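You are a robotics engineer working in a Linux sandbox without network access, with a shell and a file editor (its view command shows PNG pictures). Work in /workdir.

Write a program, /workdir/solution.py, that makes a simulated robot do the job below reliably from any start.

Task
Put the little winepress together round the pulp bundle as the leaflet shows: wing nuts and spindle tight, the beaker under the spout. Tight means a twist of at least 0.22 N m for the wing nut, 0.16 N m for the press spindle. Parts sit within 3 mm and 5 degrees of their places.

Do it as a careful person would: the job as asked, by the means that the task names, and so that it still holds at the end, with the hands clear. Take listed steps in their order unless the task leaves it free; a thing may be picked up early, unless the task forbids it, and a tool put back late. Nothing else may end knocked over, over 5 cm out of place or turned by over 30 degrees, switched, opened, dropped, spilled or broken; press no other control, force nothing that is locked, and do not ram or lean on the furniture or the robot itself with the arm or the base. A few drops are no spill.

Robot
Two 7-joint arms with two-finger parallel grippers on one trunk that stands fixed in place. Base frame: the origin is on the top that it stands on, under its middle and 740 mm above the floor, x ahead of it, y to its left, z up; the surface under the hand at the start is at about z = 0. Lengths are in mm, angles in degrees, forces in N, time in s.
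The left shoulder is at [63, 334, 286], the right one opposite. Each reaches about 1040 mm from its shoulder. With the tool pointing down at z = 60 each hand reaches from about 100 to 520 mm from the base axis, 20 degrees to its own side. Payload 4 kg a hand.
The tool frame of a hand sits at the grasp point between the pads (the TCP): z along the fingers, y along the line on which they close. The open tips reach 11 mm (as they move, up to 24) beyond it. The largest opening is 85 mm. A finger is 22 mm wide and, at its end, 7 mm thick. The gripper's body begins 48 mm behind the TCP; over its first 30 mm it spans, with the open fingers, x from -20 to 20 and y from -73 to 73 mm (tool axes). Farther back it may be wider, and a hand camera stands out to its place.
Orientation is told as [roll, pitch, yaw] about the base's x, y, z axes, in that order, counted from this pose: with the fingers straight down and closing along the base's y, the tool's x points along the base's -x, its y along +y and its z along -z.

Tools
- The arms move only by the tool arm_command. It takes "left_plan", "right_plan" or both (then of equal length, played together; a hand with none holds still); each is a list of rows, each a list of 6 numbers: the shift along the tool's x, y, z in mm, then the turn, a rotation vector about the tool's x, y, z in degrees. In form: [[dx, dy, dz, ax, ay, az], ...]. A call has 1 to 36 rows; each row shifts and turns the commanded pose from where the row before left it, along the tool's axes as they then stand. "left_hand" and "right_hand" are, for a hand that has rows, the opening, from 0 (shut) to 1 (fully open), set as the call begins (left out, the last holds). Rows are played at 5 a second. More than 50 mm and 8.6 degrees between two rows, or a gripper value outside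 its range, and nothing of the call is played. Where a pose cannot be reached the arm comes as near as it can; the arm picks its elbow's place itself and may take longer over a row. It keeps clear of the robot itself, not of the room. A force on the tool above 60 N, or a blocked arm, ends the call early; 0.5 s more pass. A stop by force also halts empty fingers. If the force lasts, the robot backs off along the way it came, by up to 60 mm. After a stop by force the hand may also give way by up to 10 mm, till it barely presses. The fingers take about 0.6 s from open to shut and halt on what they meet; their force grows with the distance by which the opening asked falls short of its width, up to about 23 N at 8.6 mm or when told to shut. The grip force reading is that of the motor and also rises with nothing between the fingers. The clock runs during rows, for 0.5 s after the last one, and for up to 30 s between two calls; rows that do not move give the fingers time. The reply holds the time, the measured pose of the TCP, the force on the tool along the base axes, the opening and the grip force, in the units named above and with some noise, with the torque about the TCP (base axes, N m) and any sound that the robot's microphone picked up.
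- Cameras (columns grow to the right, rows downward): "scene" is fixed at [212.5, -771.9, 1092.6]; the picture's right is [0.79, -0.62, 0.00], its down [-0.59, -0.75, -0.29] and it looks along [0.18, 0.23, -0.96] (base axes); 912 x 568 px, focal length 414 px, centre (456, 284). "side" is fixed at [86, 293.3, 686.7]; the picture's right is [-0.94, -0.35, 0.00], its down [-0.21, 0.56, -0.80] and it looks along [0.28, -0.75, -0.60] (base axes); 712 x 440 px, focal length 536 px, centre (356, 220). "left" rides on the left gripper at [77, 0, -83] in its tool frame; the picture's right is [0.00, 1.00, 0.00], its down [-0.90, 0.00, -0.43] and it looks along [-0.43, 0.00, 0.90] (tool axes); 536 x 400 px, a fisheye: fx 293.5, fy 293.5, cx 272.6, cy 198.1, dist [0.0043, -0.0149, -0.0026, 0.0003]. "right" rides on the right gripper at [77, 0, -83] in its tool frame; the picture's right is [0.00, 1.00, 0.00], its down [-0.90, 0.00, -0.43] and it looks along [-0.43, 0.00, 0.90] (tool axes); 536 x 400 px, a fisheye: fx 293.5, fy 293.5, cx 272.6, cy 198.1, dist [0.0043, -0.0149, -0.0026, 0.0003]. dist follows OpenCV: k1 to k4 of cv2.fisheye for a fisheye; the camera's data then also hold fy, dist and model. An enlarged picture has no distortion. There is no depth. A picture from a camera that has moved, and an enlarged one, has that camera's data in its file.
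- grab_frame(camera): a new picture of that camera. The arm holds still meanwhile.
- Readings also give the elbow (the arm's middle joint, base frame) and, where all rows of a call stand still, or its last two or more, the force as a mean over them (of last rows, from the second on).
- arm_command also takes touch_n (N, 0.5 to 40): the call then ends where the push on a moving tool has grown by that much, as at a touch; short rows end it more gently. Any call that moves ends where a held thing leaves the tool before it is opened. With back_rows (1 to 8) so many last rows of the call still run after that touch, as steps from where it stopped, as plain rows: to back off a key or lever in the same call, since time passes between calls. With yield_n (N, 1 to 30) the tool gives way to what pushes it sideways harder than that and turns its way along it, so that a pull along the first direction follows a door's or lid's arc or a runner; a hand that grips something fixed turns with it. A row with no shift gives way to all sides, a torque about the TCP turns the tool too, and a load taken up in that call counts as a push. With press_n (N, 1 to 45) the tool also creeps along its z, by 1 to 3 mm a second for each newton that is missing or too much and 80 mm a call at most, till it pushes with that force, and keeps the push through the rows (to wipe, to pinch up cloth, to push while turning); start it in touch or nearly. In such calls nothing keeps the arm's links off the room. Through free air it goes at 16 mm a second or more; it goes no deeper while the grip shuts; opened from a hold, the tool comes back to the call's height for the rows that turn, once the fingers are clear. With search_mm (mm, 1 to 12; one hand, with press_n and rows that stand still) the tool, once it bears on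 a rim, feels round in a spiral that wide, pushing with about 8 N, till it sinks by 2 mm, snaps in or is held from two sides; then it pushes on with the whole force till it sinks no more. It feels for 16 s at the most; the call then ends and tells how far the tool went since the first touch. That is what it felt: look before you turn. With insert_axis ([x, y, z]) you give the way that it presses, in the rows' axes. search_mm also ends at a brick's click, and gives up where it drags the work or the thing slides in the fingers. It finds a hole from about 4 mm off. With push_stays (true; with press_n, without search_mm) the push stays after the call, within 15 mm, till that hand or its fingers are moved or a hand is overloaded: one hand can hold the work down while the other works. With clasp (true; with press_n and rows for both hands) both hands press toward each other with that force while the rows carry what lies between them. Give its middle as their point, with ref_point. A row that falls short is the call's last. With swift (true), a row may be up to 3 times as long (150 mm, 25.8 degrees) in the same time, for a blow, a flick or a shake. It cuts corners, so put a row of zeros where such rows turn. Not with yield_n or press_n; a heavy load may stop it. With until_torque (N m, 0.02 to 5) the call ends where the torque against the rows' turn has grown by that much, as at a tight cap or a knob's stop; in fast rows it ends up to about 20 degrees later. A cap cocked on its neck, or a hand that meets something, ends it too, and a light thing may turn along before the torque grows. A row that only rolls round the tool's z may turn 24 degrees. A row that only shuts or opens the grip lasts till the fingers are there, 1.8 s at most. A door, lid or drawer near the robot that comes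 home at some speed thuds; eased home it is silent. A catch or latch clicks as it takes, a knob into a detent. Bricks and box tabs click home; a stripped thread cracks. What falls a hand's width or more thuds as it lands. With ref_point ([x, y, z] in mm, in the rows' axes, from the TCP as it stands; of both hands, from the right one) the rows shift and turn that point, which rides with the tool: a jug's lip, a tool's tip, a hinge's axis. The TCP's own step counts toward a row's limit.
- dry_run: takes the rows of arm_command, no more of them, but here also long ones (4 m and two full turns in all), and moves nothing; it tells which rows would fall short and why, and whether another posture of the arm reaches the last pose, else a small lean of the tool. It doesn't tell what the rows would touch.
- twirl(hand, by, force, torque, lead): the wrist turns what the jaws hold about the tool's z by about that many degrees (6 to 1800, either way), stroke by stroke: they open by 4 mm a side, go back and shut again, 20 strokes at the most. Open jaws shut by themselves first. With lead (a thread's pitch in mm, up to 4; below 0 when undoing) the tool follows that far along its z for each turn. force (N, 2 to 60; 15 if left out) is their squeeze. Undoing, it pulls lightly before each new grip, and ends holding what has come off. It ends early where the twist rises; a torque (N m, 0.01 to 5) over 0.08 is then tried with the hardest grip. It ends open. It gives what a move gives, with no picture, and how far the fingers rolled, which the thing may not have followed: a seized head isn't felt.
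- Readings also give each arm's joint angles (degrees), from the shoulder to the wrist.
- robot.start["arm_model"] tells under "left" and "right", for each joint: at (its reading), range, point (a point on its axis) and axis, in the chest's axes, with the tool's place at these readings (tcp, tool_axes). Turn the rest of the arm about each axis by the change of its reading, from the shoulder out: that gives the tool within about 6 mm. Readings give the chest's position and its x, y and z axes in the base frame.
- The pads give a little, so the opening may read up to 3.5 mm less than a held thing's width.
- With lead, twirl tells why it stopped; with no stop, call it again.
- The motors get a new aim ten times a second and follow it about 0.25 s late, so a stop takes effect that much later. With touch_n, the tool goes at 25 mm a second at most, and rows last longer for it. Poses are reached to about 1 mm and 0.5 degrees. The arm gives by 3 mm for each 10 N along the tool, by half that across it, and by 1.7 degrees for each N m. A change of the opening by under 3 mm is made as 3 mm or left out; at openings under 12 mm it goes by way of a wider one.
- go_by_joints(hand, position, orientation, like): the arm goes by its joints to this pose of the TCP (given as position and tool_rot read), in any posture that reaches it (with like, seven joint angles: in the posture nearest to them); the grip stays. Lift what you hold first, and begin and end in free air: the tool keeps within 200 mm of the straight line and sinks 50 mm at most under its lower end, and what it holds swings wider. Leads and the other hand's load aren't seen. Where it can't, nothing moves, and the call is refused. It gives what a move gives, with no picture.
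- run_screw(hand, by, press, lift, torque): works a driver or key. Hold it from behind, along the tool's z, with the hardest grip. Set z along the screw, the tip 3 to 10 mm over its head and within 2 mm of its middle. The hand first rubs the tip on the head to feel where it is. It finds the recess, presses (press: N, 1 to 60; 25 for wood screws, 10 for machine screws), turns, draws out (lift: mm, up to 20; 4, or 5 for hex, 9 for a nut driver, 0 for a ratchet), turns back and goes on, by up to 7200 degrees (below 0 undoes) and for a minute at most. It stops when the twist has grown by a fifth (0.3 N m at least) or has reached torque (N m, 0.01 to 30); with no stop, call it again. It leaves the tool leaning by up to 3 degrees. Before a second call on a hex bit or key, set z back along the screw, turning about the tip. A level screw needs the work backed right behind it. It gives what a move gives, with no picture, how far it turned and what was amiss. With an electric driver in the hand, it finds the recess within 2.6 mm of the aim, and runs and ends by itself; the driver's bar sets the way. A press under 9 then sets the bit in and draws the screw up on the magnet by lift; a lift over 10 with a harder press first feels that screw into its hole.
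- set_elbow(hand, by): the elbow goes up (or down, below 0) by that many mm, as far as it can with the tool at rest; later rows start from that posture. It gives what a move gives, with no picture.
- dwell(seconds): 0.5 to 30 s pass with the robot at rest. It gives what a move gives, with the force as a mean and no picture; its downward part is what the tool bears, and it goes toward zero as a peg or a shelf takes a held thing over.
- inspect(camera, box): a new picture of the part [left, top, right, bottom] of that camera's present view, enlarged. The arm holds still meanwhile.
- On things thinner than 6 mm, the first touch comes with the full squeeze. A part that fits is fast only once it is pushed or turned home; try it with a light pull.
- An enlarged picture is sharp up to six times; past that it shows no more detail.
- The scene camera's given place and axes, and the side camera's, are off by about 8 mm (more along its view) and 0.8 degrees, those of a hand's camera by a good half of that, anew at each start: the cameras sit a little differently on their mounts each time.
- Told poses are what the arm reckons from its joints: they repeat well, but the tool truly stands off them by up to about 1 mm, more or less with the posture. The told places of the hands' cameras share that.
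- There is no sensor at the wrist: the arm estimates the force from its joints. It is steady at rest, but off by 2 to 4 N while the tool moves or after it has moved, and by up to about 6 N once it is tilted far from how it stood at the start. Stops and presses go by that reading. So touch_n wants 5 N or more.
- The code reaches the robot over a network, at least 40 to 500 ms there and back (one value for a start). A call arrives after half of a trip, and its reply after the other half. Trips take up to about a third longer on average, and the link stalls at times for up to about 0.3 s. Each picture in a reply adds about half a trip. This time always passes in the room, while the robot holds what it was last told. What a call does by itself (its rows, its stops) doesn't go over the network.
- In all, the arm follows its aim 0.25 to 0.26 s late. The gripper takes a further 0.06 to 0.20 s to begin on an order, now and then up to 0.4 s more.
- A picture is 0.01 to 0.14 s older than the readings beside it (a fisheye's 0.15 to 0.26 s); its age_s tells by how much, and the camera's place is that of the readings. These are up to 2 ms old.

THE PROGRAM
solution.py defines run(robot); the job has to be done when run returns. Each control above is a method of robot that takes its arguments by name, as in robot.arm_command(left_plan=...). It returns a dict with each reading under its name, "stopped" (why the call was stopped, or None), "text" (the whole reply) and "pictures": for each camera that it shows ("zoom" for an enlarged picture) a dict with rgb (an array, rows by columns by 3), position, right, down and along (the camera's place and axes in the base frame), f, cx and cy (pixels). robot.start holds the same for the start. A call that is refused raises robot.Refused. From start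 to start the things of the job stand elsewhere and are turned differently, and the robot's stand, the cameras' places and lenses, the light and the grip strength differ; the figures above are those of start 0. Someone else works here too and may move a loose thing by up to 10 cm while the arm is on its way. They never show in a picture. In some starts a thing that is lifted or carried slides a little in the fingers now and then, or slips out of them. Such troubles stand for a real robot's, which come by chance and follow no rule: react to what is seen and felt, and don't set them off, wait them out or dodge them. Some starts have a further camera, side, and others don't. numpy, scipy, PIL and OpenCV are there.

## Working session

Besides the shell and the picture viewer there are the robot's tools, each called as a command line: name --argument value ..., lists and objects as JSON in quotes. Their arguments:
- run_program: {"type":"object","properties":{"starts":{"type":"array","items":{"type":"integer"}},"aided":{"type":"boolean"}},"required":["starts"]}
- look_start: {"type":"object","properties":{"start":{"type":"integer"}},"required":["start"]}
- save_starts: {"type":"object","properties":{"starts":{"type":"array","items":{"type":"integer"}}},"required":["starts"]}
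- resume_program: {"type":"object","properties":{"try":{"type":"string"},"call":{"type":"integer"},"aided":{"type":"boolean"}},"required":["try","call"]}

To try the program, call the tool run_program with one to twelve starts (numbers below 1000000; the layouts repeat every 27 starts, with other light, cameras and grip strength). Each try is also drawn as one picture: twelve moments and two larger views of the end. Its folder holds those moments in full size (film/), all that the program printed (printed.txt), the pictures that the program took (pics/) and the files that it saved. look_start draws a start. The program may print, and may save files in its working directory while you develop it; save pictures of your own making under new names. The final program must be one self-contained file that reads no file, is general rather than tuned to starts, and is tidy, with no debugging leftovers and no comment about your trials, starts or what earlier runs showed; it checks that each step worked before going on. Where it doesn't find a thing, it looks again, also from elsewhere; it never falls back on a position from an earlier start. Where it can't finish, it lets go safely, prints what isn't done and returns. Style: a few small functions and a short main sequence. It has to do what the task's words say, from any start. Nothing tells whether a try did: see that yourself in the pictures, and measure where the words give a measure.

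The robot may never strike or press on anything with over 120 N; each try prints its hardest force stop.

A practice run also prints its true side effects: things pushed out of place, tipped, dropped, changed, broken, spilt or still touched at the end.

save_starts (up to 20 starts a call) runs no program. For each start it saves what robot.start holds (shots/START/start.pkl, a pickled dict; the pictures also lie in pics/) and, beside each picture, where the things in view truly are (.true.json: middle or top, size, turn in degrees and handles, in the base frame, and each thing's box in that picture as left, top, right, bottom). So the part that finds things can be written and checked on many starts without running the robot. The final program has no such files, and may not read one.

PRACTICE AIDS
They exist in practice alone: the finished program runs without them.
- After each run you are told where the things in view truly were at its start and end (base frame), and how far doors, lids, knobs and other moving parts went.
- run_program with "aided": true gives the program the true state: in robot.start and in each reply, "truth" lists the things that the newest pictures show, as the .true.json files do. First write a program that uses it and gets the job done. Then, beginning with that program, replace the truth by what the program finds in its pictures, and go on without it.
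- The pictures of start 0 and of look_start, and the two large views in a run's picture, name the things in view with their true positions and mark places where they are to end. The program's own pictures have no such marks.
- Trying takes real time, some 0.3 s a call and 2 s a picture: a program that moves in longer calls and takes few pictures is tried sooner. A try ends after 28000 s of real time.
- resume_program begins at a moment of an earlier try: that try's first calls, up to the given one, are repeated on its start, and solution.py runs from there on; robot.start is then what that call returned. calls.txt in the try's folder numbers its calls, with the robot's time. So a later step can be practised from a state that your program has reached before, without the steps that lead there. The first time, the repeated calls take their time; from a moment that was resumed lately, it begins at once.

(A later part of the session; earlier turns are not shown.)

```bash
cd /workdir && cat src/50_bench.py
```

```text
# ---------------------------------------------------------------- looking and travelling

def lookouts(again):
    """High poses from which the hand camera sees the whole table; other ones for a second look."""
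    stand = pose(400, 0, 350, 270, 15) if again else pose(380, 0, 400, 90, 15)
    return [pose(*SHOULDER[:2], yaw=swing) @ stand @ DOWN for swing in range(-88 if again else -75, 76, 27)]


class Bench:
    """The hand, and what is known of the things on the table."""

    def __init__(self, robot):
        self.robot, self.hand = robot, Hand(robot)
        self.lens = robot.start['pictures']['right']
        View.mount, View.error = inv(self.hand.at) @ camera_pose(self.lens), np.eye(4)
        self.parts, self.first_views, self.open_spots = [], [], []
        self.table = self.end = None  # the table's colour, and the y at which this job's part of it ends
        self.held = self.hold = self.pinched = None  # the part in the fingers, its pose there and their opening

    @property
    def base(self):
        return self.parts[0]

    def all(self, name):
        return [part for part in self.parts if part.kind.name == name]

    def things(self, *but):
        return [(TRUNK, np.eye(4))] + [(part.kind.shape, part.X) for part in self.parts if part not in but]

    def near(self, X, reach, *but):
        """The things that may hide something at X."""
        return [(shape, Y) for shape, Y in self.things(*but)[1:]
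                if norm(placed(Y, shape.skin)[:, :2] - X[:2, 3], axis=1).min() < reach]

    def racked(self, part):
        pockets = self.all('rack')[0].X @ POCKETS
        return (part.kind.name == 'stave' and part is not self.held and tilt(part.X) < 10
                and norm((pockets - part.X)[:, :3, 3], axis=1).min() < 12)

    def riders(self, stand):
        """A thing and the parts that move with it."""
        return [part for part in self.parts if part is stand or stand is self.base and part.done
                or stand.kind.name == 'rack' and self.racked(part)]

    def look(self, points=None):
        """A new picture: enlarged round the points, if they take up a small part of it."""
        size = np.array(self.lens['rgb'].shape[1::-1])
        camera = self.hand.at @ View.mount
        uv = [0 * size, size] if points is None else to_pixels(self.lens, placed(inv(camera), points))
        low, high = np.clip([np.min(uv, 0) - 20, np.max(uv, 0) + 20], 0, size)
        half = max(50, *(high - low) / 2)
        if half > 180:
            reply = self.robot.grab_frame(camera='right')
        else:
            middle = np.clip((low + high) / 2, half, size - half)
            reply = self.robot.inspect(camera='right', box=[int(n) for n in (*middle - half, *middle + half)])
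        load = [(self.held.kind.shape, self.hold)] if self.held and points is None else []
        return View(next(iter(reply['pictures'].values())), self.hand.width, load)

    def travel(self, goal, width=None):
        """Take the hand and what it holds to goal, clear of all things."""
        hand, room = self.hand, Room(self.things(self.held))
        points = np.vstack([gripper(round(w)).skin for w in (hand.width, width or hand.width)]
                           + ([placed(self.hold, self.held.kind.shape.skin)] if self.held else []))
        hand.lift_elbow()
        if norm(gap(hand.aim, hand.at)) > 2:  # a push leaves the aim uncertain
            hand.aim = hand.at
        for attempt in range(2):
            cost, path = min(((room.cost(path, points), path) for path in routes(hand.aim, goal)), key=itemgetter(0))
            log('  travel', show(goal @ DOWN), 'cost', cost, len(path), 'top', path[:, 2, 3].max().round())  #dev
            if cost < np.inf and hand.can_follow(path):
                stopped = hand.play([*path[1:], goal], width)
                if stopped:
                    raise Failed(stopped)
                if norm(gap(hand.at, goal)) < 4:
                    return hand.lift_elbow()
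            if not attempt:
                self.unfold(goal)
        raise Failed('the arm has no way there')

    def aside(self, X):
        """The shift that takes a part at X out from under the spout; none if it is not there."""
        under = norm((self.base.X @ UNDER_SPOUT - X)[:3, 3]) < 30
        return pose(*-28 * under * self.base.X[:3, 1])

    def check_grip(self):
        """Make sure that the held part is still between the fingers."""
        if self.hand.width < self.pinched * 0.4:
            part, self.held = self.held, None
            part.X = self.hand.at @ self.hold
            self.search(part)
            raise Failed(f'the {part.kind.name} has slipped out')

    def let_go(self, part, width):
        """Open the fingers to that width and draw them back from a part."""
        if self.held:
            part.X, self.held = self.hand.at @ self.hold, None
        self.hand.grip(width)
        back = self.hand.aim @ pose(z=-22 * (tilt(self.hand.aim) < 140))  # leaning fingers may be under a handle
        self.hand.play(through([self.hand.aim, *way_out(back, self.aside(part.X), 15, HOVER)], 20))
        self.hand.grip(85)

    def unfold(self, goal):
        """Rise, and take an easy posture high above goal, or else on the hand's own side."""
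        self.hand.move(raised(self.hand.aim, max(0, 380 - self.hand.aim[2, 3])))
        _, swing, *_, yaw = to_polar(self.hand.aim)
        for polar in (overhead(to_polar(goal), 400, 0), (310, swing, 400, 0, 0, yaw)):
            with suppress(Failed):
                return self.hand.go_by_joints(from_polar(polar))

    def park_left(self):
        """Take the left arm out of the way."""
        x, y, z = self.robot.start['left_position']
        corners = np.array([pose(x, y, z), pose(460, y, 420), pose(380, 330, 450, 30), pose(150, 680, 450, 100)]) @ DOWN
        path = np.concatenate([corners[:1], through(corners, 45)])
        reply = self.robot.arm_command(left_plan=gap(path[:-1], path[1:]).tolist())
        if reply['left_position'][1] < 330:
            raise Failed('the left arm does not get out of the way')

    def overview(self, again=False):
        """Wide pictures of the whole table."""
        views = []
        for T in lookouts(again)[::1 if bearing(self.hand.aim[:3, 3] - SHOULDER) < 0 else -1]:
            self.travel(T, None if self.held else 85)
            views.append(self.look())
        return views

    def guesses(self, kind, chart, lost):
        """Poses that a part of that kind may have, each with how far off it may be."""
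        holder, places = HOLDERS.get(kind.name, ('', ()))
        poses = chart.matches(kind, lost) + [stand.X @ X for stand in self.all(holder) for X in places]
        if kind.name == 'base':
            poses = np.concatenate([spun(X, 180) for X in poses[:2]])  # only the spout tells its front from its back
        seats = [self.base.X @ seat for seat in SEATS.get(kind.name, ()) if lost]
        return [(X, 3) for X in poses] + [(X, 2 if kind.period else 15) for X in seats]

    def find(self, name, chart, last):
        """The pose at which a chart best shows a further part of that kind, or None; it was last seen at last."""
        kind, found = KINDS[name], [(0.06, None)]
        for X, reach in self.guesses(kind, chart, last is not None):
            others = self.near(X, 150)
            views = clearest(chart.views, placed(X, kind.shape.skin[::5]), others)
            if name == 'base':
                X, quality = fit(PRESS, X, views[:1], (6, 6, 5, 0.7, 0.7, 3))
            else:
                X, quality = kind.fit(X, views, others, reach)
            if name == 'leaflet' and X[:2, 0] @ X[:2, 3] < 300:
                continue  # it stands behind the work and faces the robot
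            if all(norm(part.centre - kind.centre(X)) > 18 for part in self.all(name)):
                away = 0 if last is None else norm((X - last)[:2, 3])
                found.append((quality * chart.likeness(kind, X) / (1 + (away / 400) ** 2), X))
                log('  candidate', name, show(X), round(quality, 2), round(found[-1][0], 2))  #dev
        return max(found, key=itemgetter(0))[1]

    def discover(self, name, chart, last=None):
        """The pose of a further part of that kind; what the chart does not show is looked for from elsewhere."""
        X = self.find(name, chart, last)
        if X is None:
            X = self.find(name, Chart(self.overview(again=True), self.things(), chart.news), last)
        if X is None:
            raise Lost(f'the {name} is not to be seen')
        log('found', name, show(X))  #dev
        return X

    def take_stock(self, again):
        """Find the press, the parts and what is in the way, and calibrate the camera."""
        self.parts, self.first_views = [], self.overview(again)
        for names in (('base', 'leaflet'),
                      ('rack', 'block', 'beam', 'hoop', 'follower', 'bundle', 'beaker', 'spindle', 'nut', 'nut')):
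            chart = Chart(self.first_views, self.things())
            for name in names:
                self.parts.append(Part(KINDS[name], self.discover(name, chart)))
            if 'base' in names:
                self.calibrate(self.base)
        self.open_spots, self.table = chart.open_spots(), chart.table
        self.end = max(part.skin[:, 1].max() for part in self.parts[2:]) + 70
        self.parts += [Part(KINDS['stave'], self.all('rack')[0].X @ pocket) for pocket in POCKETS]

    def survey(self):
        """Clear the view and take stock; if that fails, once more from elsewhere."""
        self.park_left()
        self.hand.go_by_joints(lookouts(False)[1])
        try:
            self.take_stock(again=False)
        except Failed:
            self.take_stock(again=True)

    def search(self, part):
        """Find a part that is not where it was thought to be; returns how far from there it is."""
        log('SEARCH', part.kind.name)  #dev
        part.searches += 1
        if part.searches > 10:
            raise Lost(f'the {part.kind.name} is lost')
        views, known, riders = self.overview(), self.parts, self.riders(part)
        self.parts = [other for other in known if other not in riders and other is not self.held]
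        try:
            chart, earlier = Chart(views, self.things()), Chart(self.first_views, self.things())
            chart.news = partial(chart.changes, earlier=earlier, X=part.X, reach=part.kind.radius + 30, end=self.end)
            X = self.discover(part.kind.name, chart, part.X)
        finally:
            self.parts = known
        if tilt(X) < 45:
            X = min(spun(X, part.kind.period or 360), key=lambda X: norm(gap(part.X, X)))
        before, shift = part.centre, X @ inv(part.X)
        for rider in riders:
            rider.X = shift @ rider.X
        if part.kind.pinches:
            self.scan(part)
        return norm(part.centre - before)

    def peer(self, part):
        """Go to where the hand camera sees most of what lies round a part, and take a picture of that."""
        poses = np.array([pose(*part.centre, yaw, lean) @ DOWN @ pose(z=-back)
                          for yaw, lean, back in product(range(0, 360, 30), (15, -10, -30), (100, 170, 240))])
        things, ring = Group(self.near(part.X, 150, part) + self.things()[:1]), circle(25, 0, corners=8) + part.centre
        hidden = np.array([things.hides(ring, eye, 0).mean() for eye in (poses @ View.mount)[:, :3, 3]])
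        costs = effort(poses, Room(self.things()), 72, np.eye(4), 0) + 6 * hidden + poses[:, 2, 3] / 150
        with suppress(Failed):
            self.travel(poses[costs.argmin()], 85)
        return self.look(circle(50 + part.kind.radius, 0) + part.centre)

    def resting_spots(self, part, view):
        """The places round a part, on the table or on top of things, at which a view could show it."""
        spots = box(range(-48, 49, 3), range(-48, 49, 3), (0,)) + part.centre * (1, 1, 0)
        tops = np.median(Room(self.things(part)).height(spots[:, None] + circle(9, 0, corners=6)), axis=1) - 1
        spots = np.vstack([spots, (spots + np.outer(tops, (0, 0, 1)))[tops > 2]])
        for twin in self.all(part.kind.name):
            spots = spots[(norm(spots[:, :2] - twin.centre[:2], axis=1) > 15) | (twin is part)]
        return spots[view.shows(spots + (0, 0, 10), self.near(part.X, 150, part))]

    def scan(self, part):
        """Look for a part round where it was, however it may rest there; returns whether it was found."""
        def tint(poses):
            colours = sample(view.image, view.pixels(poses, kind.spots)) - self.table
            return kind.likeness(colours, tilt(poses[0]) > 45).mean(1)

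        kind, view, others, found = part.kind, self.peer(part), self.near(part.X, 150, part), []
        spots, blur = self.resting_spots(part, view), 1.3 * view.lens['f'] / norm(view.camera[:3, 3] - part.centre)
        for X in kind.stances(True, 5) if len(spots) else ():
            poses = step(np.hstack([spots, 0 * spots])) @ X
            points, normals = view.edges(kind.shape, pose(*part.centre) @ X, ())
            scores = agreement([view], [(points[::3], normals[::3])], poses, blur) * tint(poses)
            found.append((scores.max(), poses[scores.argmax()]))
        fits = [kind.fit(X, [view], others, 3, 3) for _, X in sorted(found, key=itemgetter(0))[-6:]]
        for X, quality in sorted(fits, key=lambda fitted: -fitted[1] * tint(fitted[0][None])[0])[:1]:
            log('SCAN', kind.name, round(quality, 2), tint(X[None]).round(2), show(X)); keep(view, kind.shape, X, others)  #dev
            if quality > kind.match and tint(X[None]) > 0.15:
                part.X = min(spun(X, kind.period or 360), key=lambda X: norm(gap(part.X, X)))
                return True
        return False

    def seek(self, part):
        """Find a part anew, round where it was or else anywhere; returns how much its pose has changed."""
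        before = part.X
        if not self.scan(part):
            self.search(part)
        return norm(gap(before, part.X))

    def sight(self, part, reach):
        """Put the pose of a part right by a close look, or else seek it; returns whether it was there."""
        view, rack = self.look(part.skin), self.all('rack')[0]
        if self.racked(part):
            self.check_stand(rack, view)
        seen = self.locate(part, view, reach)
        if not seen and not (self.racked(part) and self.search(rack) > 8):
            self.seek(part)
        return seen

    def locate(self, part, view, reach=2, slack=None):
        """Put the pose of a part right by a close view; returns whether it is there."""
        kind, others = part.kind, self.near(part.X, 150, part)
        doubts = [(reach, slack), (9, 2), (4, 10)]
        if self.racked(part) or part.done:
            doubts = [(2, 2, 20) if part.done else (1.5, slack)]
        X, quality = narrowest((kind.fit(part.X, [view], others, *doubt) for doubt in doubts), 1.3 * kind.match)
        log('locate', part.kind.name, round(quality, 2), show(X), 'moved', gap(part.X, X)); keep(view, part.kind.shape, X, self.near(part.X, 150, part))  #dev
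        if quality > kind.match:
            part.X = X
        return quality > kind.match

    def check_hold(self, view):
        """Put right how the held part sits in the fingers; returns whether it shows there."""
        kind, pivot = self.held.kind, view.tool @ pose(z=15)
        fits = (fit(kind.shape, view.tool @ self.hold, [view], (slide, 0.7, slide, skew, swing, skew), (), pivot)
                for slide, swing, skew in ((1.3, 1, 0.8), (3, 4, 1), (6, 8, 1), (5, 18, 9)))
        X, quality = narrowest(fits, 1.5 * kind.match)
        log('hold', kind.name, round(quality, 2), 'moved', gap(pivot, X @ inv(view.tool @ self.hold) @ pivot)); keep(view, kind.shape, X, ())  #dev
        if quality > kind.match:
            self.hold = inv(view.tool) @ X
        return quality > kind.match

    def check_stand(self, stand, view, *loose):
        """Put right where the press or the rack stands, with all that it holds; returns whether it is there."""
        riders = [part for part in self.riders(stand) if part not in loose]
        group = Group([(part.kind.shape, inv(stand.X) @ part.X) for part in riders])
        others = [(part.kind.shape, part.X) for part in loose]
        others += [(self.held.kind.shape, view.tool @ self.hold)] if self.held else []
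        fits = (fit(group, raised(stand.X, -stand.X[2, 3]), [view], (far, far, 1, 0, 0, turn), others)
                for far, turn in ((1.5, 0.3), (6, 2)))
        X, quality = narrowest(fits, 1.6 * stand.kind.match)
        log('press' if stand is self.base else 'rack', round(quality, 2), 'moved', gap(stand.X, X)); keep(view, group, X, others)  #dev
        shift = X @ inv(stand.X)
        for part in riders if quality > stand.kind.match else ():
            part.X = shift @ part.X
        return quality > stand.kind.match

    def calibrate(self, base):
        """Look at the press from several sides, to learn its place and how the camera sits."""
        views, swing = [], bearing(base.X[:3, 3] - SHOULDER)
        for yaw, height in ((35, 330), (95, 190), (155, 330), (215, 190), (275, 330)):
            T = pose(*base.X[:2, 3], height, swing + yaw) @ pose(-30, 0, 0, 0, 10) @ DOWN
            if strain(T) < 1.5:
                self.travel(T)
                views.append(self.look(placed(base.X, np.vstack([circle(95, 70), circle(30, 4, 0, -116)]))))
        fingers = finger_faces(self.hand.grip(20))
        close_up = self.look(placed(self.hand.at, fingers.marks[:, :3]))
        base.X, base.done = calibrate(views, base.X, close_up, fingers), True
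```

View /workdir/runs/042_start124/film.png

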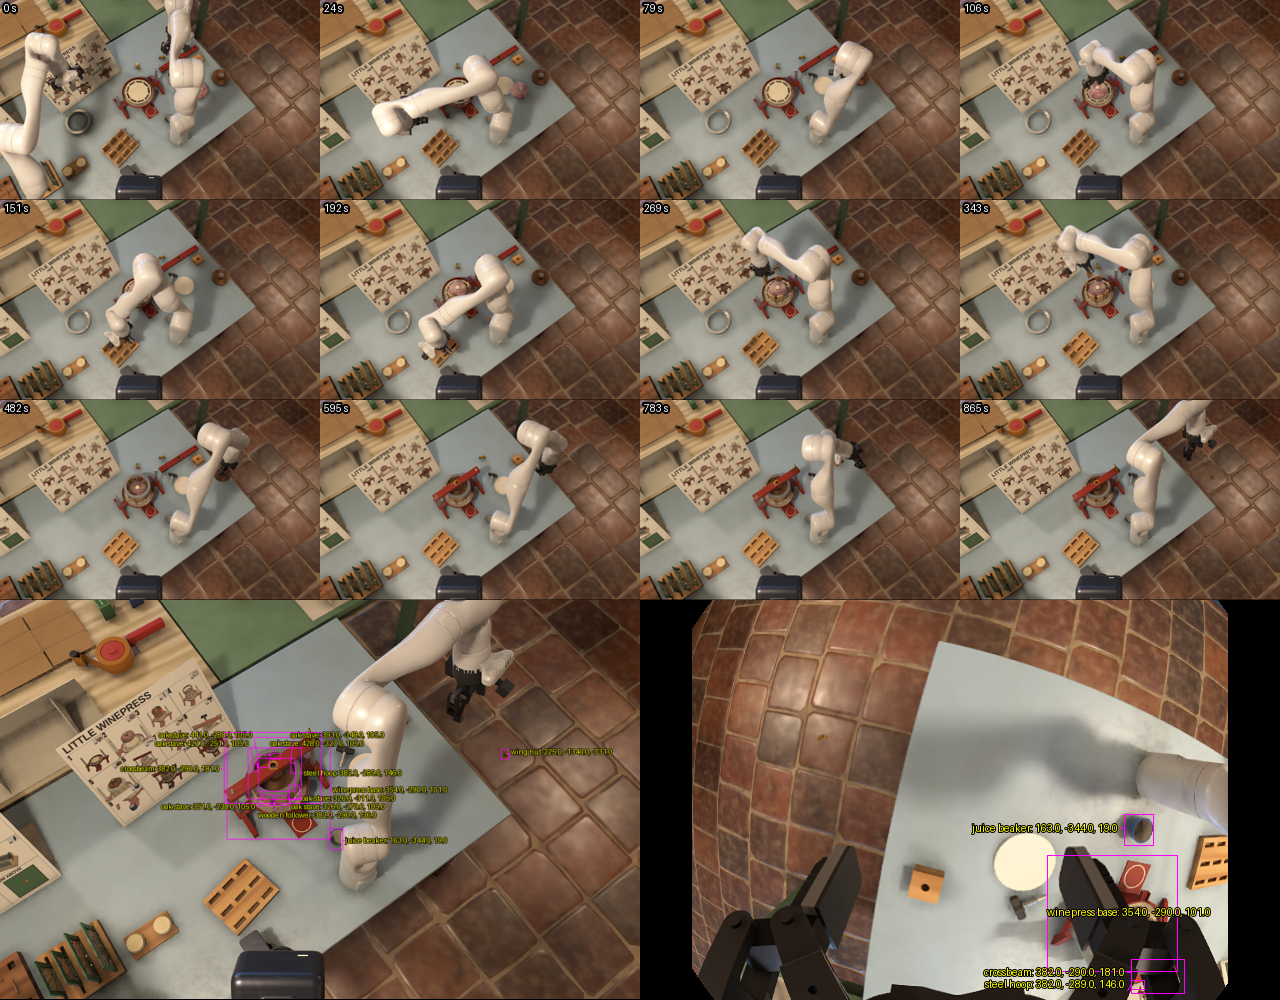

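```bash
cd /workdir && cat src/40_motion.py; cat src/35_parts.py
```

```text
# ---------------------------------------------------------------- the arm

SHOULDER = np.array([60, -330, 286])
UPPER_ARM, FOREARM, HAND = 421, 314, 310
MAP_CORNER, MAP_CELL, MAP_SIZE = np.array([-200, -1200]), 2, (900, 600)


def joints(T):
    """The joint angles (7 x ...) at which the arm reaches tool poses T with its elbow up."""
    def turn(a, b, axis):
        return np.arctan2((np.cross(a, b) * axis).sum(-1), (a * b).sum(-1))

    way = T[..., :3, 2]
    wrist = T[..., :3, 3] - HAND * way - SHOULDER
    span = norm(wrist, axis=-1)
    swing = np.arctan2(wrist[..., 1], wrist[..., 0])
    elbow = np.arccos(np.clip((span ** 2 - UPPER_ARM ** 2 - FOREARM ** 2) / (2 * UPPER_ARM * FOREARM), -1, 1))
    lift = np.arccos(wrist[..., 2] / span) - np.arctan2(FOREARM * np.sin(elbow), UPPER_ARM + FOREARM * np.cos(elbow))
    out = np.sin(lift + elbow)
    forearm = np.stack([out * np.cos(swing), out * np.sin(swing), np.cos(lift + elbow)], -1)
    across = np.stack([-np.sin(swing), np.cos(swing), 0 * swing], -1)
    hinge = np.cross(forearm, way)
    bend = np.arctan2(norm(hinge, axis=-1), (forearm * way).sum(-1))
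    return np.degrees([swing, lift, 0 * swing, elbow, turn(across, hinge, -forearm), bend,
                       turn(hinge, -T[..., :3, 1], -way)])


def strain(T):
    """How awkward tool poses are for the arm: infinite out of reach, 0 in easy reach."""
    swing, _, _, elbow, twist, bend, spin = joints(T)
    slack = np.array([(143.5 - elbow) / 10, (elbow - 10) / 25, (113 - bend) / 15, (bend - 12) / 15,
                      (150 - abs(twist)) / 50, (165 - abs(spin)) / 50, (150 - abs(swing)) / 30])
    return np.where(slack.min(0) > 0, (np.clip(1 - slack, 0, 1) ** 2).sum(0), np.inf)


def line(A, B, mm=45, degrees=8):
    """Poses after A on the straight way to B."""
    d = gap(A, B)
    count = int(max(norm(d[:3]) / mm, norm(d[3:]) / degrees)) + 1
    return A @ step(np.outer(np.arange(1, count + 1) / count, d))


def through(corners, mm):
    return np.concatenate([line(A, B, mm) for A, B in zip(corners, corners[1:])])


def way_out(T, aside, first, rise):
    """The corners of a way from T: up by first, to the side by the shift aside, and on up to rise."""
    return [T, raised(T, first), aside @ raised(T, first), aside @ raised(T, rise)]


def to_polar(T):
    """A tool pose as radius and bearing from the shoulder, height, lean about x and y, and yaw."""
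    offset, axis = T[:3, 3] - SHOULDER, np.cross([0, 0, -1], T[:3, 2])
    lean = axis / (norm(axis) + 1e-9) * (180 - tilt(T))
    yaw = bearing((inv(step([0, 0, 0, *lean])) @ T @ DOWN)[:3, 0])
    return np.array([norm(offset[:2]), bearing(offset), T[2, 3], lean[0], lean[1], yaw])


def from_polar(p):
    r, swing, z, lean_x, lean_y, yaw = np.transpose(p)
    x, y, o = SHOULDER[0] + r * np.cos(np.radians(swing)), SHOULDER[1] + r * np.sin(np.radians(swing)), 0 * r
    return step(np.stack([x, y, z, lean_x, lean_y, o], -1)) @ step(np.stack([o, o, o, o, o, yaw], -1)) @ DOWN


def overhead(p, height, lean):
    """Polar pose p lifted to height, with that share of its lean, and drawn into easy reach."""
    p = np.array([p[0], p[1], max(p[2], height), p[3] * lean, p[4] * lean, p[5]])
    radii = p[0] + np.array(sorted(range(-250, 251, 10), key=abs))
    elbows = joints(from_polar([[r, *p[1:]] for r in radii]))[3]
    p[0] = radii[np.argmax((elbows > 22) & (elbows < 141) & (radii > 130))]
    return p


def routes(A, B):
    """Ways from A to B: up, round the shoulder and down again."""
    a, b = to_polar(A), to_polar(B)
    for height, lean, wrap in product((0, 160, 230, 290, 350, 400), (1, 0), (0, 360, -360)):
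        end = b + [0, 0, 0, 0, 0, wrap]
        if abs(end[5] - a[5]) > 400:
            continue
        corners, path = [a, overhead(a, height, lean), overhead(end, height, lean), end], [A[None]]
        for p, q in zip(corners, corners[1:]):
            fine = from_polar(np.linspace(p, q, 9))
            d = gap(fine[:-1], fine[1:])
            count = int(np.ceil(8 * max(norm(d[:, :3], axis=1).max() / 45, norm(d[:, 3:], axis=1).max() / 8.2) - 0.01))
            path += [from_polar(np.linspace(p, q, count + 1))] * (count > 0)
        yield np.concatenate(path)


class Room:
    """How high things stand on the table, as a map with a close margin and one with a wide one."""

    def __init__(self, things):
        self.easiest = {}  # the seats that were worked out in this room
        heights = np.zeros(MAP_SIZE, np.float32)
        solids = [placed(X, solid) for shape, X in things for solid in shape.solids]
        for solid in sorted(solids, key=lambda s: s[:, 2].max()):
            cells = np.round((solid[:, :2] - MAP_CORNER) / MAP_CELL).astype(np.int32)
            cv2.fillConvexPoly(heights, cv2.convexHull(cells), float(solid[:, 2].max()))
        self.close, self.wide = (cv2.dilate(heights, cv2.getStructuringElement(cv2.MORPH_ELLIPSE, (n, n))) + above
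                                 for n, above in ((3, 1), (17, 14)))

    def height(self, points, wide=False):
        cells = np.round((points[..., :2] - MAP_CORNER) / MAP_CELL).astype(int)
        cells = np.clip(cells, 0, np.array(MAP_SIZE[::-1]) - 1)
        return (self.wide if wide else self.close)[cells[..., 1], cells[..., 0]]

    def hits(self, T, points, wide=False):
        """Whether the points, carried to each of the poses T, would touch anything."""
        at = placed(T, points)
        return (at[..., 2] < self.height(at, wide)).any(-1)

    def cost(self, path, points):
        """The length of a path, with more for close passes; infinite if it is barred."""
        if np.isinf(strain(path[2:])).any() or (abs(np.diff(joints(path[2:])[[4, 6]])) > 60).any():
            return np.inf
        fine = (path[:-1, None] @ step(gap(path[:-1], path[1:])[:, None] * [[0], [1 / 3], [2 / 3]])).reshape(-1, 4, 4)
        clear_of_ends = np.minimum(*(norm(gap(end, fine), axis=1) for end in path[[0, -1]]))
        if self.hits(fine[clear_of_ends > 12], points).any():
            return np.inf
        return len(path) + 3 * self.hits(fine[clear_of_ends > 40], points, wide=True).sum()


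class Hand:
    """The right hand: where it is, where it was sent, and its moves."""

    def __init__(self, robot):
        self.robot = robot
        self.read(robot.start)
        self.aim = self.at

    def read(self, reply):
        roll, pitch, yaw = reply['right_tool_rot']
        self.at = pose(*reply['right_position'], yaw, pitch, roll) @ DOWN
        self.width, self.twist = reply['right_grip_width'], reply['right_torque'][2]
        self.elbow = reply['right_elbow'][2]
        self.reply = reply  #dev
        return reply['stopped']

    def rows(self, path):
        """The rows that lead through the poses of path, rounded as the arm takes them, and where they end."""
        rows, T = [], self.aim
        for goal in path:
            row = gap(T, goal)
            rows.append(row[:3].round(1).tolist() + row[3:].round(2).tolist())
            T = T @ step(rows[-1])
        return rows, T

    def play(self, path, width=None, **options):
        """Run through the poses of path. Returns why the move was stopped, or None."""
        if width is not None:
            options['right_hand'] = width / 85
        for first in range(0, len(path), 36):
            start, part = self.aim, path[first:first + 36]
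            rows, end = self.rows(part)
            stopped = self.read(self.robot.arm_command(right_plan=rows, **options))
            self.aim = end
            trace(self, len(part), options)  #dev
            if stopped and 'measured one' not in stopped:
                fine = np.concatenate([line(A, B, 0.2, 0.2) for A, B in zip([start, *part], part)])
                self.aim = fine[norm(gap(self.at, fine), axis=1).argmin()]
            if 'measured one' in (stopped or '') or norm(gap(self.aim, self.at)) > 9:
                self.aim = self.at
            if stopped:
                return stopped
        return None

    def move(self, goal, mm=45, wait=0, **options):
        """Go straight to goal, by mm in each row, and stay for wait rows."""
        return self.play([*line(self.aim, goal, mm), *[goal] * wait], **options)

    def roll(self, angle, pace, sink=0, wait=0, **options):
        """After wait rows, turn clockwise about the tool's axis by pace in each row, and sink along it."""
        shares = [0] * wait + [*np.linspace(0, 1, int(abs(angle) / pace) + 2)[1:]]
        return self.play([self.aim @ pose(z=sink * share, yaw=angle * share) for share in shares], **options)

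    def toward(self, goal):
        """The aim that brings the hand to a goal near by, given how it now stands off its aim."""
        return self.aim @ inv(self.at) @ goal

    def grip(self, width):
        self.play([self.aim], width)
        return self.width

    def press(self, path, **options):
        """Run through the poses of path while bearing down lightly."""
        stopped = self.play(path, press_n=8, insert_axis=(-self.aim[2, :3]).tolist(), **options)
        self.aim = self.at
        return stopped

    def feel(self):
        """Bear down on a rim and feel round for the hole. Returns whether the hand was felt to sink."""
        stopped = self.press([self.aim], search_mm=6)
        log('FEEL', self.reply['text'].split('\n')[-1], '|', self.reply['stopped'])  #dev
        return 'sank' in (stopped or '')

    def lift_elbow(self):
        """Bring the elbow back up if it has sunk to one side."""
        sunk = SHOULDER[2] + UPPER_ARM * np.cos(np.radians(joints(self.at)[1])) - self.elbow
        if sunk > 60:
            with suppress(self.robot.Refused):
                self.read(self.robot.set_elbow(hand='right', by=round(sunk)))
            log('ELBOW', round(sunk), self.elbow); trace(self, 0, 'elbow')  #dev

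    def can_follow(self, path):
        every = len(path) // 36 + 1
        reply = self.robot.dry_run(right_plan=self.rows(path[::-1][::every][::-1])[0])
        if 'fall short' in reply['text']: log('  dry run:', reply['text'][:300])  #dev
        return 'fall short' not in reply['text']

    def go_by_joints(self, goal):
        """Go to goal, in free air, and end with the elbow up."""
        turn = Rotation.from_matrix((goal @ DOWN)[:3, :3]).as_euler('xyz', degrees=True)
        try:
            stopped = self.read(self.robot.go_by_joints(
                hand='right', position=goal[:3, 3].tolist(), orientation=turn.tolist(), like=joints(goal).tolist()))
        except self.robot.Refused as error:
            raise Failed(error)
        self.aim = self.at if stopped else goal
        trace(self, 0, 'joints')  #dev


# ---------------------------------------------------------------- the parts, and finding them

class Kind:
    """A kind of part.

    In a close view its edges match at least as well as match. tint is its hue, saturation and
    brightness against the table, each with its scatter (side_tint if it lies), and spots are points that
    show it. It looks the same after a turn by period (0: by any). rests are the ways in which it can lie,
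    and falls further ones after a mishap, give or take slack in mm and degrees; lying it may roll by so much.
    Each pinch is a frame between the pads with its y along their closing, the width there, how far
    the fingertips go below it, and how far they may lean. The weak pinches only serve to set it
    down in another way. Its tilt in the fingers shows only from askance degrees off its axis.
    """

    def __init__(self, name, shape, match, tint, spots, period=0, pinches=(), weak=(), rests=(np.eye(4),),
                 falls=(), slack=0.4, roll=0, side_tint=None, askance=0):
        self.name, self.shape, self.match, self.spots = name, shape, match, np.array(spots)
        self.tints = {False: np.array(tint), True: np.array(side_tint or tint)}
        self.period, self.pinches, self.weak, self.askance = period, list(pinches), list(weak), askance
        self.middle, self.slack, self.roll = (shape.skin.min(0) + shape.skin.max(0)) / 2, slack, roll
        self.radius = norm(shape.skin - self.middle, axis=1).max()
        self.rests, self.falls = ([pose(*-self.centre(X)[:2]) @ X for X in ways] for ways in (rests, falls))

    def centre(self, X):
        return placed(X, self.middle[None])[0]

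    def likeness(self, colours, lies):
        """How much colours (logarithms, against the table) look like this kind: 0 to 1."""
        (red, green, blue), (usual, scatter) = np.moveaxis(colours, -1, 0), self.tints[lies].T
        offsets = np.stack([np.degrees(np.arctan2(blue - green, red - green)), np.hypot(red - green, blue - green),
                            (red + green + blue) / 3], -1) - usual
        offsets[..., 0] = (offsets[..., 0] + 180) % 360 - 180
        return np.exp(-0.5 * ((offsets / scatter) ** 2).sum(-1)).astype(np.float32)

    def stances(self, fallen, spacing):
        """The poses in which such a part can rest with its middle over the origin; its ends lie so far apart."""
        for rest in self.rests + self.falls * fallen:
            period = self.period if tilt(rest) < 45 else 360
            for yaw in np.linspace(0, period, int(np.radians(period) * self.radius / spacing) + 1, endpoint=False):
                yield pose(yaw=yaw) @ rest

    def fit(self, X, views, others, reach, slack=None, turn=None):
        """The pose of such a part that lies within about reach of X, and how well it matches."""
        slack, lies = slack or self.slack, tilt(X) > 45
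        turn = turn or (np.degrees(reach / self.radius) if self.period or lies else 0)
        spread = reach, reach, slack, slack, slack + self.roll * lies, turn
        return fit(self.shape, X, views, spread, others, pose(*self.centre(X), bearing(X[:3, 0])))


def all_round(frame, *pinch, by=15, over=180):
    return [(pose(yaw=yaw) @ frame, *pinch) for yaw in range(0, over, by)]


ANY = (0, 1000)
OAK = (-51, 9), (0.44, 0.16), ANY
KINDS = {kind.name: kind for kind in (
    Kind('base', PRESS, 0.2, ((-12, 10), (0.5, 0.2), ANY),
         np.vstack([circle(89, 70, corners=6), box((-125, 125), (-45, 45), (28,)), box((-12, 12), (-130, -116), (4,))]),
         360),
    Kind('leaflet', LEAFLET, 0.2, ((-47, 20), (0.14, 0.1), (0.05, 0.4)), box((10,), range(-200, 201, 25), (17,)), 360),
    Kind('rack', RACK, 0.2, OAK, box((-70, -26, 26, 70), (-60, -24, 24, 60), (20,)), 180),
    Kind('block', BLOCK, 0.2, OAK, box((-20, 20), (-20, 20), (30,)), 90),
    Kind('beam', BEAM, 0.38, ((-9, 10), (0.78, 0.25), ANY), box((-135, -90, -40, 40, 90, 135), (-10, 10), (18,)), 180,
         [(pose(z=10), 34, 7, 30)]),
    Kind('hoop', HOOP, 0.35, (ANY, (0.07, 0.15), (0.15, 0.5)), circle(63, 19, corners=12), 0,
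         all_round(pose(0, 63, 14), 15, 4, 20, over=360)),
    Kind('follower', FOLLOWER, 0.33, ((-37, 10), (0.41, 0.15), (-0.67, 0.35)), circle(40, 13, corners=12), 0,
         all_round(pose(z=34), 40, 8, 40)),
    Kind('bundle', BUNDLE, 0.18, ((-5, 18), (0.27, 0.12), ANY), circle(32, 32, corners=12), 0,
         all_round(pose(z=47), 20.5, 8, 40), rests=[pose(z=4)], slack=2),
    Kind('stave', STAVE, 0.3, OAK, box((-12, 0, 12), (0,), (10, 47, 84)), 180,
         [(pose(z=79), 9, 12, 45), (pose(z=84, yaw=90), 34, 3.5, 50)],
         [pinch for z in (47, 10) for pinch in ((pose(z=z), 9, 10, 45), (pose(z=z, yaw=90), 34, 3.5, 50))],
         rests=[pose(z=4.5, roll=90)], falls=[pose(z=17.4, pitch=90), pose()], slack=1, askance=18),
    Kind('beaker', BEAKER, 0.26, ((60, 55), (0.08, 0.1), (-0.42, 0.25)), circle(22, 34, corners=12), 0,
         all_round(pose(z=30), 48, 6, 45) + all_round(pose(0, 22.7, 32), 5, 6, 45, over=360),
         falls=[pose(z=23.1, roll=87.4)], side_tint=((112, 25), (0.3, 0.12), ANY)),
    Kind('spindle', SPINDLE, 0.23, (ANY, (0.11, 0.12), (-0.95, 0.25)), box((-22, -11, 0, 11, 22), (0,), (60,)), 180,
         [(pose(z=60.5, yaw=90), 56, 8, 50)],
         [(pose(z=37, yaw=90), 13, 7, 45), (pose(z=58), 21.5, 7, 45)]
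         + [(pose(x, 0, 60.5, roll=90), 16, 7, 15) for x in (-21, 21)],
         rests=[pose(z=11, roll=90)], falls=[pose(z=68.5, roll=180), pose(z=3, pitch=64.5)],
         slack=1.5, roll=3, askance=30),
    Kind('nut', NUT, 0.25, ((-67, 10), (0.65, 0.25), ANY), [(-17, 0, 14), (0, 0, 6), (17, 0, 14)], 180,
         [(pose(z=6.5), 18.8, 4, 10)], [(pose(z=15.5, yaw=90), 46, 9.3, 45), (pose(z=8, roll=90), 16, 6, 15)],
         rests=[pose(z=9.5, roll=90), pose()], slack=1, roll=8),
)}
POCKETS = [pose(x, y, 5) for x in (-52, 0, 52) for y in (-48, 0, 48)]
IN_BLOCK = [pose(z=5, yaw=yaw) for yaw in range(0, 180, 15)]
HOLDERS = {'stave': ('rack', POCKETS), 'spindle': ('block', IN_BLOCK)}
SEATS = {'bundle': [pose(z=78.5)], 'stave': SLOTS, 'hoop': [pose(z=136)], 'follower': [pose(z=114)],
         'beam': [pose(z=172)], 'nut': STUDS, 'spindle': [pose(z=169)], 'beaker': [UNDER_SPOUT]}


class Part:
    def __init__(self, kind, X):
        self.kind, self.X = kind, X
        self.seat, self.done, self.searches = None, False, 0
        self.homes, self.tried = [], []  # where on the table it was taken from; the grips that were tried on it

    @property
    def centre(self):
        return self.kind.centre(self.X)

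    @property
    def skin(self):
        return placed(self.X, self.kind.shape.skin)


class Chart:
    """The table as seen from straight above, put together from several views.

    news gives for each height a map of where a part may be looked for at all.
    """

    cell = 3
    grid = np.stack(np.meshgrid(np.arange(-90, 750, cell), np.arange(-1030, 362, cell), [0.0]), -1)[:, :, 0]

    def __init__(self, views, things, news=lambda z: 1):
        self.views, self.things, self.news = views, things, news
        self.layer, self.tinted = lru_cache(None)(self.draw_layer), lru_cache(None)(self.draw_tint)
        self.table, self.free = np.zeros(3), Room(things).height(self.grid) < 10
        ahead = self.draw_layer(0)[160:-40, 30:-60, 2:]
        ahead = ahead[ahead.min(2) > 3]  # what no view shows is black
        self.table = np.median(ahead[np.ptp(ahead - np.median(ahead, 0), axis=1) < 0.18], 0)
        self.bare = np.uint8(blurred((np.ptp(self.layer(0)[..., 2:], axis=2) < 0.18).astype(np.float32), 4) > 0.8)
        patches = cv2.findContours(self.bare, cv2.RETR_EXTERNAL, cv2.CHAIN_APPROX_SIMPLE)[0]
        self.top = cv2.fillConvexPoly(0 * self.bare, cv2.convexHull(max(patches, key=cv2.contourArea)), 1)

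    def open_spots(self):
        """Places in easy reach with bare table all round."""
        spots = np.vstack([circle(r, 0, *SHOULDER[:2], -80, 48, 8) for r in (400, 330, 470, 540)])
        clearance = cv2.distanceTransform(self.bare, cv2.DIST_L2, 3) * self.cell
        return spots[sample(clearance, (spots[:, :2] - self.grid[0, 0, :2]) / self.cell) > 55]

    def draw_layer(self, z):
        """The edge field and the colours in the plane at height z."""
        total, weight = 0, 0
        coarse = self.grid[2::4, 2::4] + (0, 0, z)
        for view in self.views:
            image = sample(blurred(view.image, 0.6), view.pixels(pose(z=z), self.grid)) - self.table.astype(np.float32)
            seen = view.shows(coarse.reshape(-1, 3), self.things).reshape(coarse.shape[:2])
            seen = seen * (400 / norm(coarse - view.camera[:3, 3], axis=2)) ** 4
            seen = cv2.resize(cv2.erode(seen, np.ones((2, 2))), image.shape[1::-1])[..., None]
            total, weight = total + np.dstack([edge_field(image), image]) * seen, weight + seen
        return (total / (weight + 1e-3)).astype(np.float32)

    def draw_tint(self, z, kind, lies):
        return kind.likeness(self.layer(z)[..., 2:], lies) * self.news(z) * (self.free | (not lies))

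    def changes(self, z, earlier, X, reach, end):
        """Where, up to y = end, the plane at height z differs from an earlier chart, is hidden or in reach of X."""
        colours, away = self.layer(z)[..., 2:], norm(self.grid[..., :2] - X[:2, 3], axis=2)
        change = norm(blurred(colours - earlier.layer(z)[..., 2:], 1), axis=2) / 0.12 - 1
        return (change.clip(0) + ~colours.any(2) + (away < reach)).clip(0, 1) * (self.grid[..., 1] < end)

    def likeness(self, kind, X):
        """How well the colours at a pose suit a kind of part."""
        return np.mean([sample(self.tinted(6 * round(p[2] / 6), kind, tilt(X) > 45),
                               (p[None, :2] - self.grid[0, 0, :2]) / self.cell) for p in placed(X, kind.spots)])

    def matches(self, kind, fallen):
        """The free places at which the chart looks most like a part of that kind."""
        def at(maps, point, *more):
            x, y = np.round(point[:2] / self.cell).astype(int)
            return np.roll(maps(6 * round(point[2] / 6), *more), (-y, -x), (0, 1))

        edges = lru_cache(None)(lambda z: blurred(self.layer(z)[..., :2], 0.7))
        stances, scores = list(kind.stances(fallen, 6)), []
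        for X in stances:
            points, ways = kind.shape.outline(placed(inv(X), np.array([[0, 0, 600]]))[0])
            points, ways = placed(X, points), ways @ X[:3, :3].T
            use = np.flatnonzero((abs(ways[:, 2]) < 0.5) & (points[:, 2] < 105))
            use = use[::len(use) // 40 + 1]
            outline = sum(at(edges, p) @ d for p, d in zip(points[use], -doubled(ways[use, :2]).astype(np.float32)))
            tint = sum(at(self.tinted, p, kind, tilt(X) > 45) for p in placed(X, kind.spots))
            scores.append(outline / len(use) * tint / len(kind.spots))
        best, which, found = np.max(scores, 0) * self.top * self.free, np.argmax(scores, 0), []
        for _ in range(8 if fallen else 4):
            cell = np.unravel_index(best.argmax(), best.shape)
            found.append(pose(*self.grid[cell]) @ stances[which[cell]])
            cv2.circle(best, (int(cell[1]), int(cell[0])), 60 if kind.radius > 200 else 6, 0, -1)
        return found
```

```bash
cd /workdir && cat an.py | head -60; cat seg.sh; for s in 113 119 120 121 122 123 124 125 126 127 128 129; do echo "== $s"; grep -E "^grip (nut|spindle)|TROUBLE" runs/042_start$s/printed.txt | cut -c1-110; done | head -150
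```

```text
# an.py runprefix [starts]: anomalies only
import sys,re,glob
def nums(s): return [float(x) for x in re.findall(r'-?\d+\.?\d*',s)]
for d in sorted(glob.glob(f'runs/{sys.argv[1]}_start*')):
    if sys.argv[2:] and d.split('start')[1] not in sys.argv[2:]: continue
    out=[];cur=[];odd=False;t=0;T0=0
    for l in open(d+'/log.txt'):
        l=re.sub(r'\s+',' ',l).replace('[ ','[').strip(); w=l.split(' ')
        if w[0]=='t':
            t=float(w[1])
            m=re.search(r'(sound|heard|thud|crack|click|blocked|above 60|60 N|left the tool|leaves)[^|]*',l)
            if m: cur.append('{%s}'%m[0][:50]); odd=True
        elif w[0]=='locate': cur.append('L'+w[2])
        elif w[0]=='grip' and w[2]=='stop' and (not cur or cur[-1][0]!='L'): cur.append('stop')
        elif w[0]=='hold':
            v=nums(l.split('moved')[1]); cur.append('H'+w[2])
            if max(map(abs,v))>3.5: cur.append(str(v).replace(',','')); odd=True
        elif w[0]=='press':
            v=nums(l.split('moved')[1])
            if max(map(abs,v))>2.2 or float(w[1])<.26: cur.append('P%s%s'%(w[1],[v[0],v[1],v[5]])); odd=True
        elif w[0]=='put': cur.append('put'+w[-1])
        elif w[0]=='FEEL': cur.append('FEEL('+l.split('): ')[1][:22]+')' if '): ' in l else 'FEEL()'); odd=True
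        elif w[0]=='offset': cur.append('off'+''.join(l.split(w[1])[1]))
        elif w[0] in('TROUBLE','GAVE'): cur.append('<%s@%d>'%(' '.join(w[1:])[:60],t)); odd=True
        elif w[0]=='NUDGE': cur.append('NUDGE'); odd=True
        elif w[0]=='SEARCH': cur.append('SEARCH'); odd=True
        elif w[0]=='found' and out: cur.append('found'+str([round(x) for x in nums(l)]).replace(',',''))
        elif w[0]=='stroke': 
            if cur and cur[-1].startswith('str'): cur.pop()
            cur.append('str'+w[1])
        elif w[0]=='prove':
            if cur and cur[-1].startswith('pr'): cur.pop()
            cur.append('pr'+w[1])
        elif w[0]=='STATE':
            if w[1]=='survey': out.append('')
            elif odd or w[1][:4] in ('hoop','bund'): out.append(f'{w[1]}@{t:.0f}: '+' '.join(cur)[:600])
            cur=[];odd=False
    if cur: out.append('END: '+' '.join(cur)[:700])
    print(d[5:],'\n  '.join(out))
#!/bin/bash
# seg.sh run t0 t1 : log between sim times
awk -v a=$2 -v b=$3 '$1=="t"{t=$2} t>=a&&t<=b' runs/$1/log.txt | sed 's/ \+/ /g; s/\[ /[/g; s/J \[[^]]*\]//; s/np.float64//; s/the commanded pose.*//; s/(right hand)//; s/\(\.[0-9][0-9]\)[0-9]*/\1/g' | grep -v "candidate\|travel" | awk '/-> fit/{printf " %s",$2; next} {printf "\n%s",$0}' | cut -c1-${4:-220}; echo
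== 113
== 119
== 120
== 121
== 122
== 123
== 124
== 125
== 126
== 127
== 128
== 129
```

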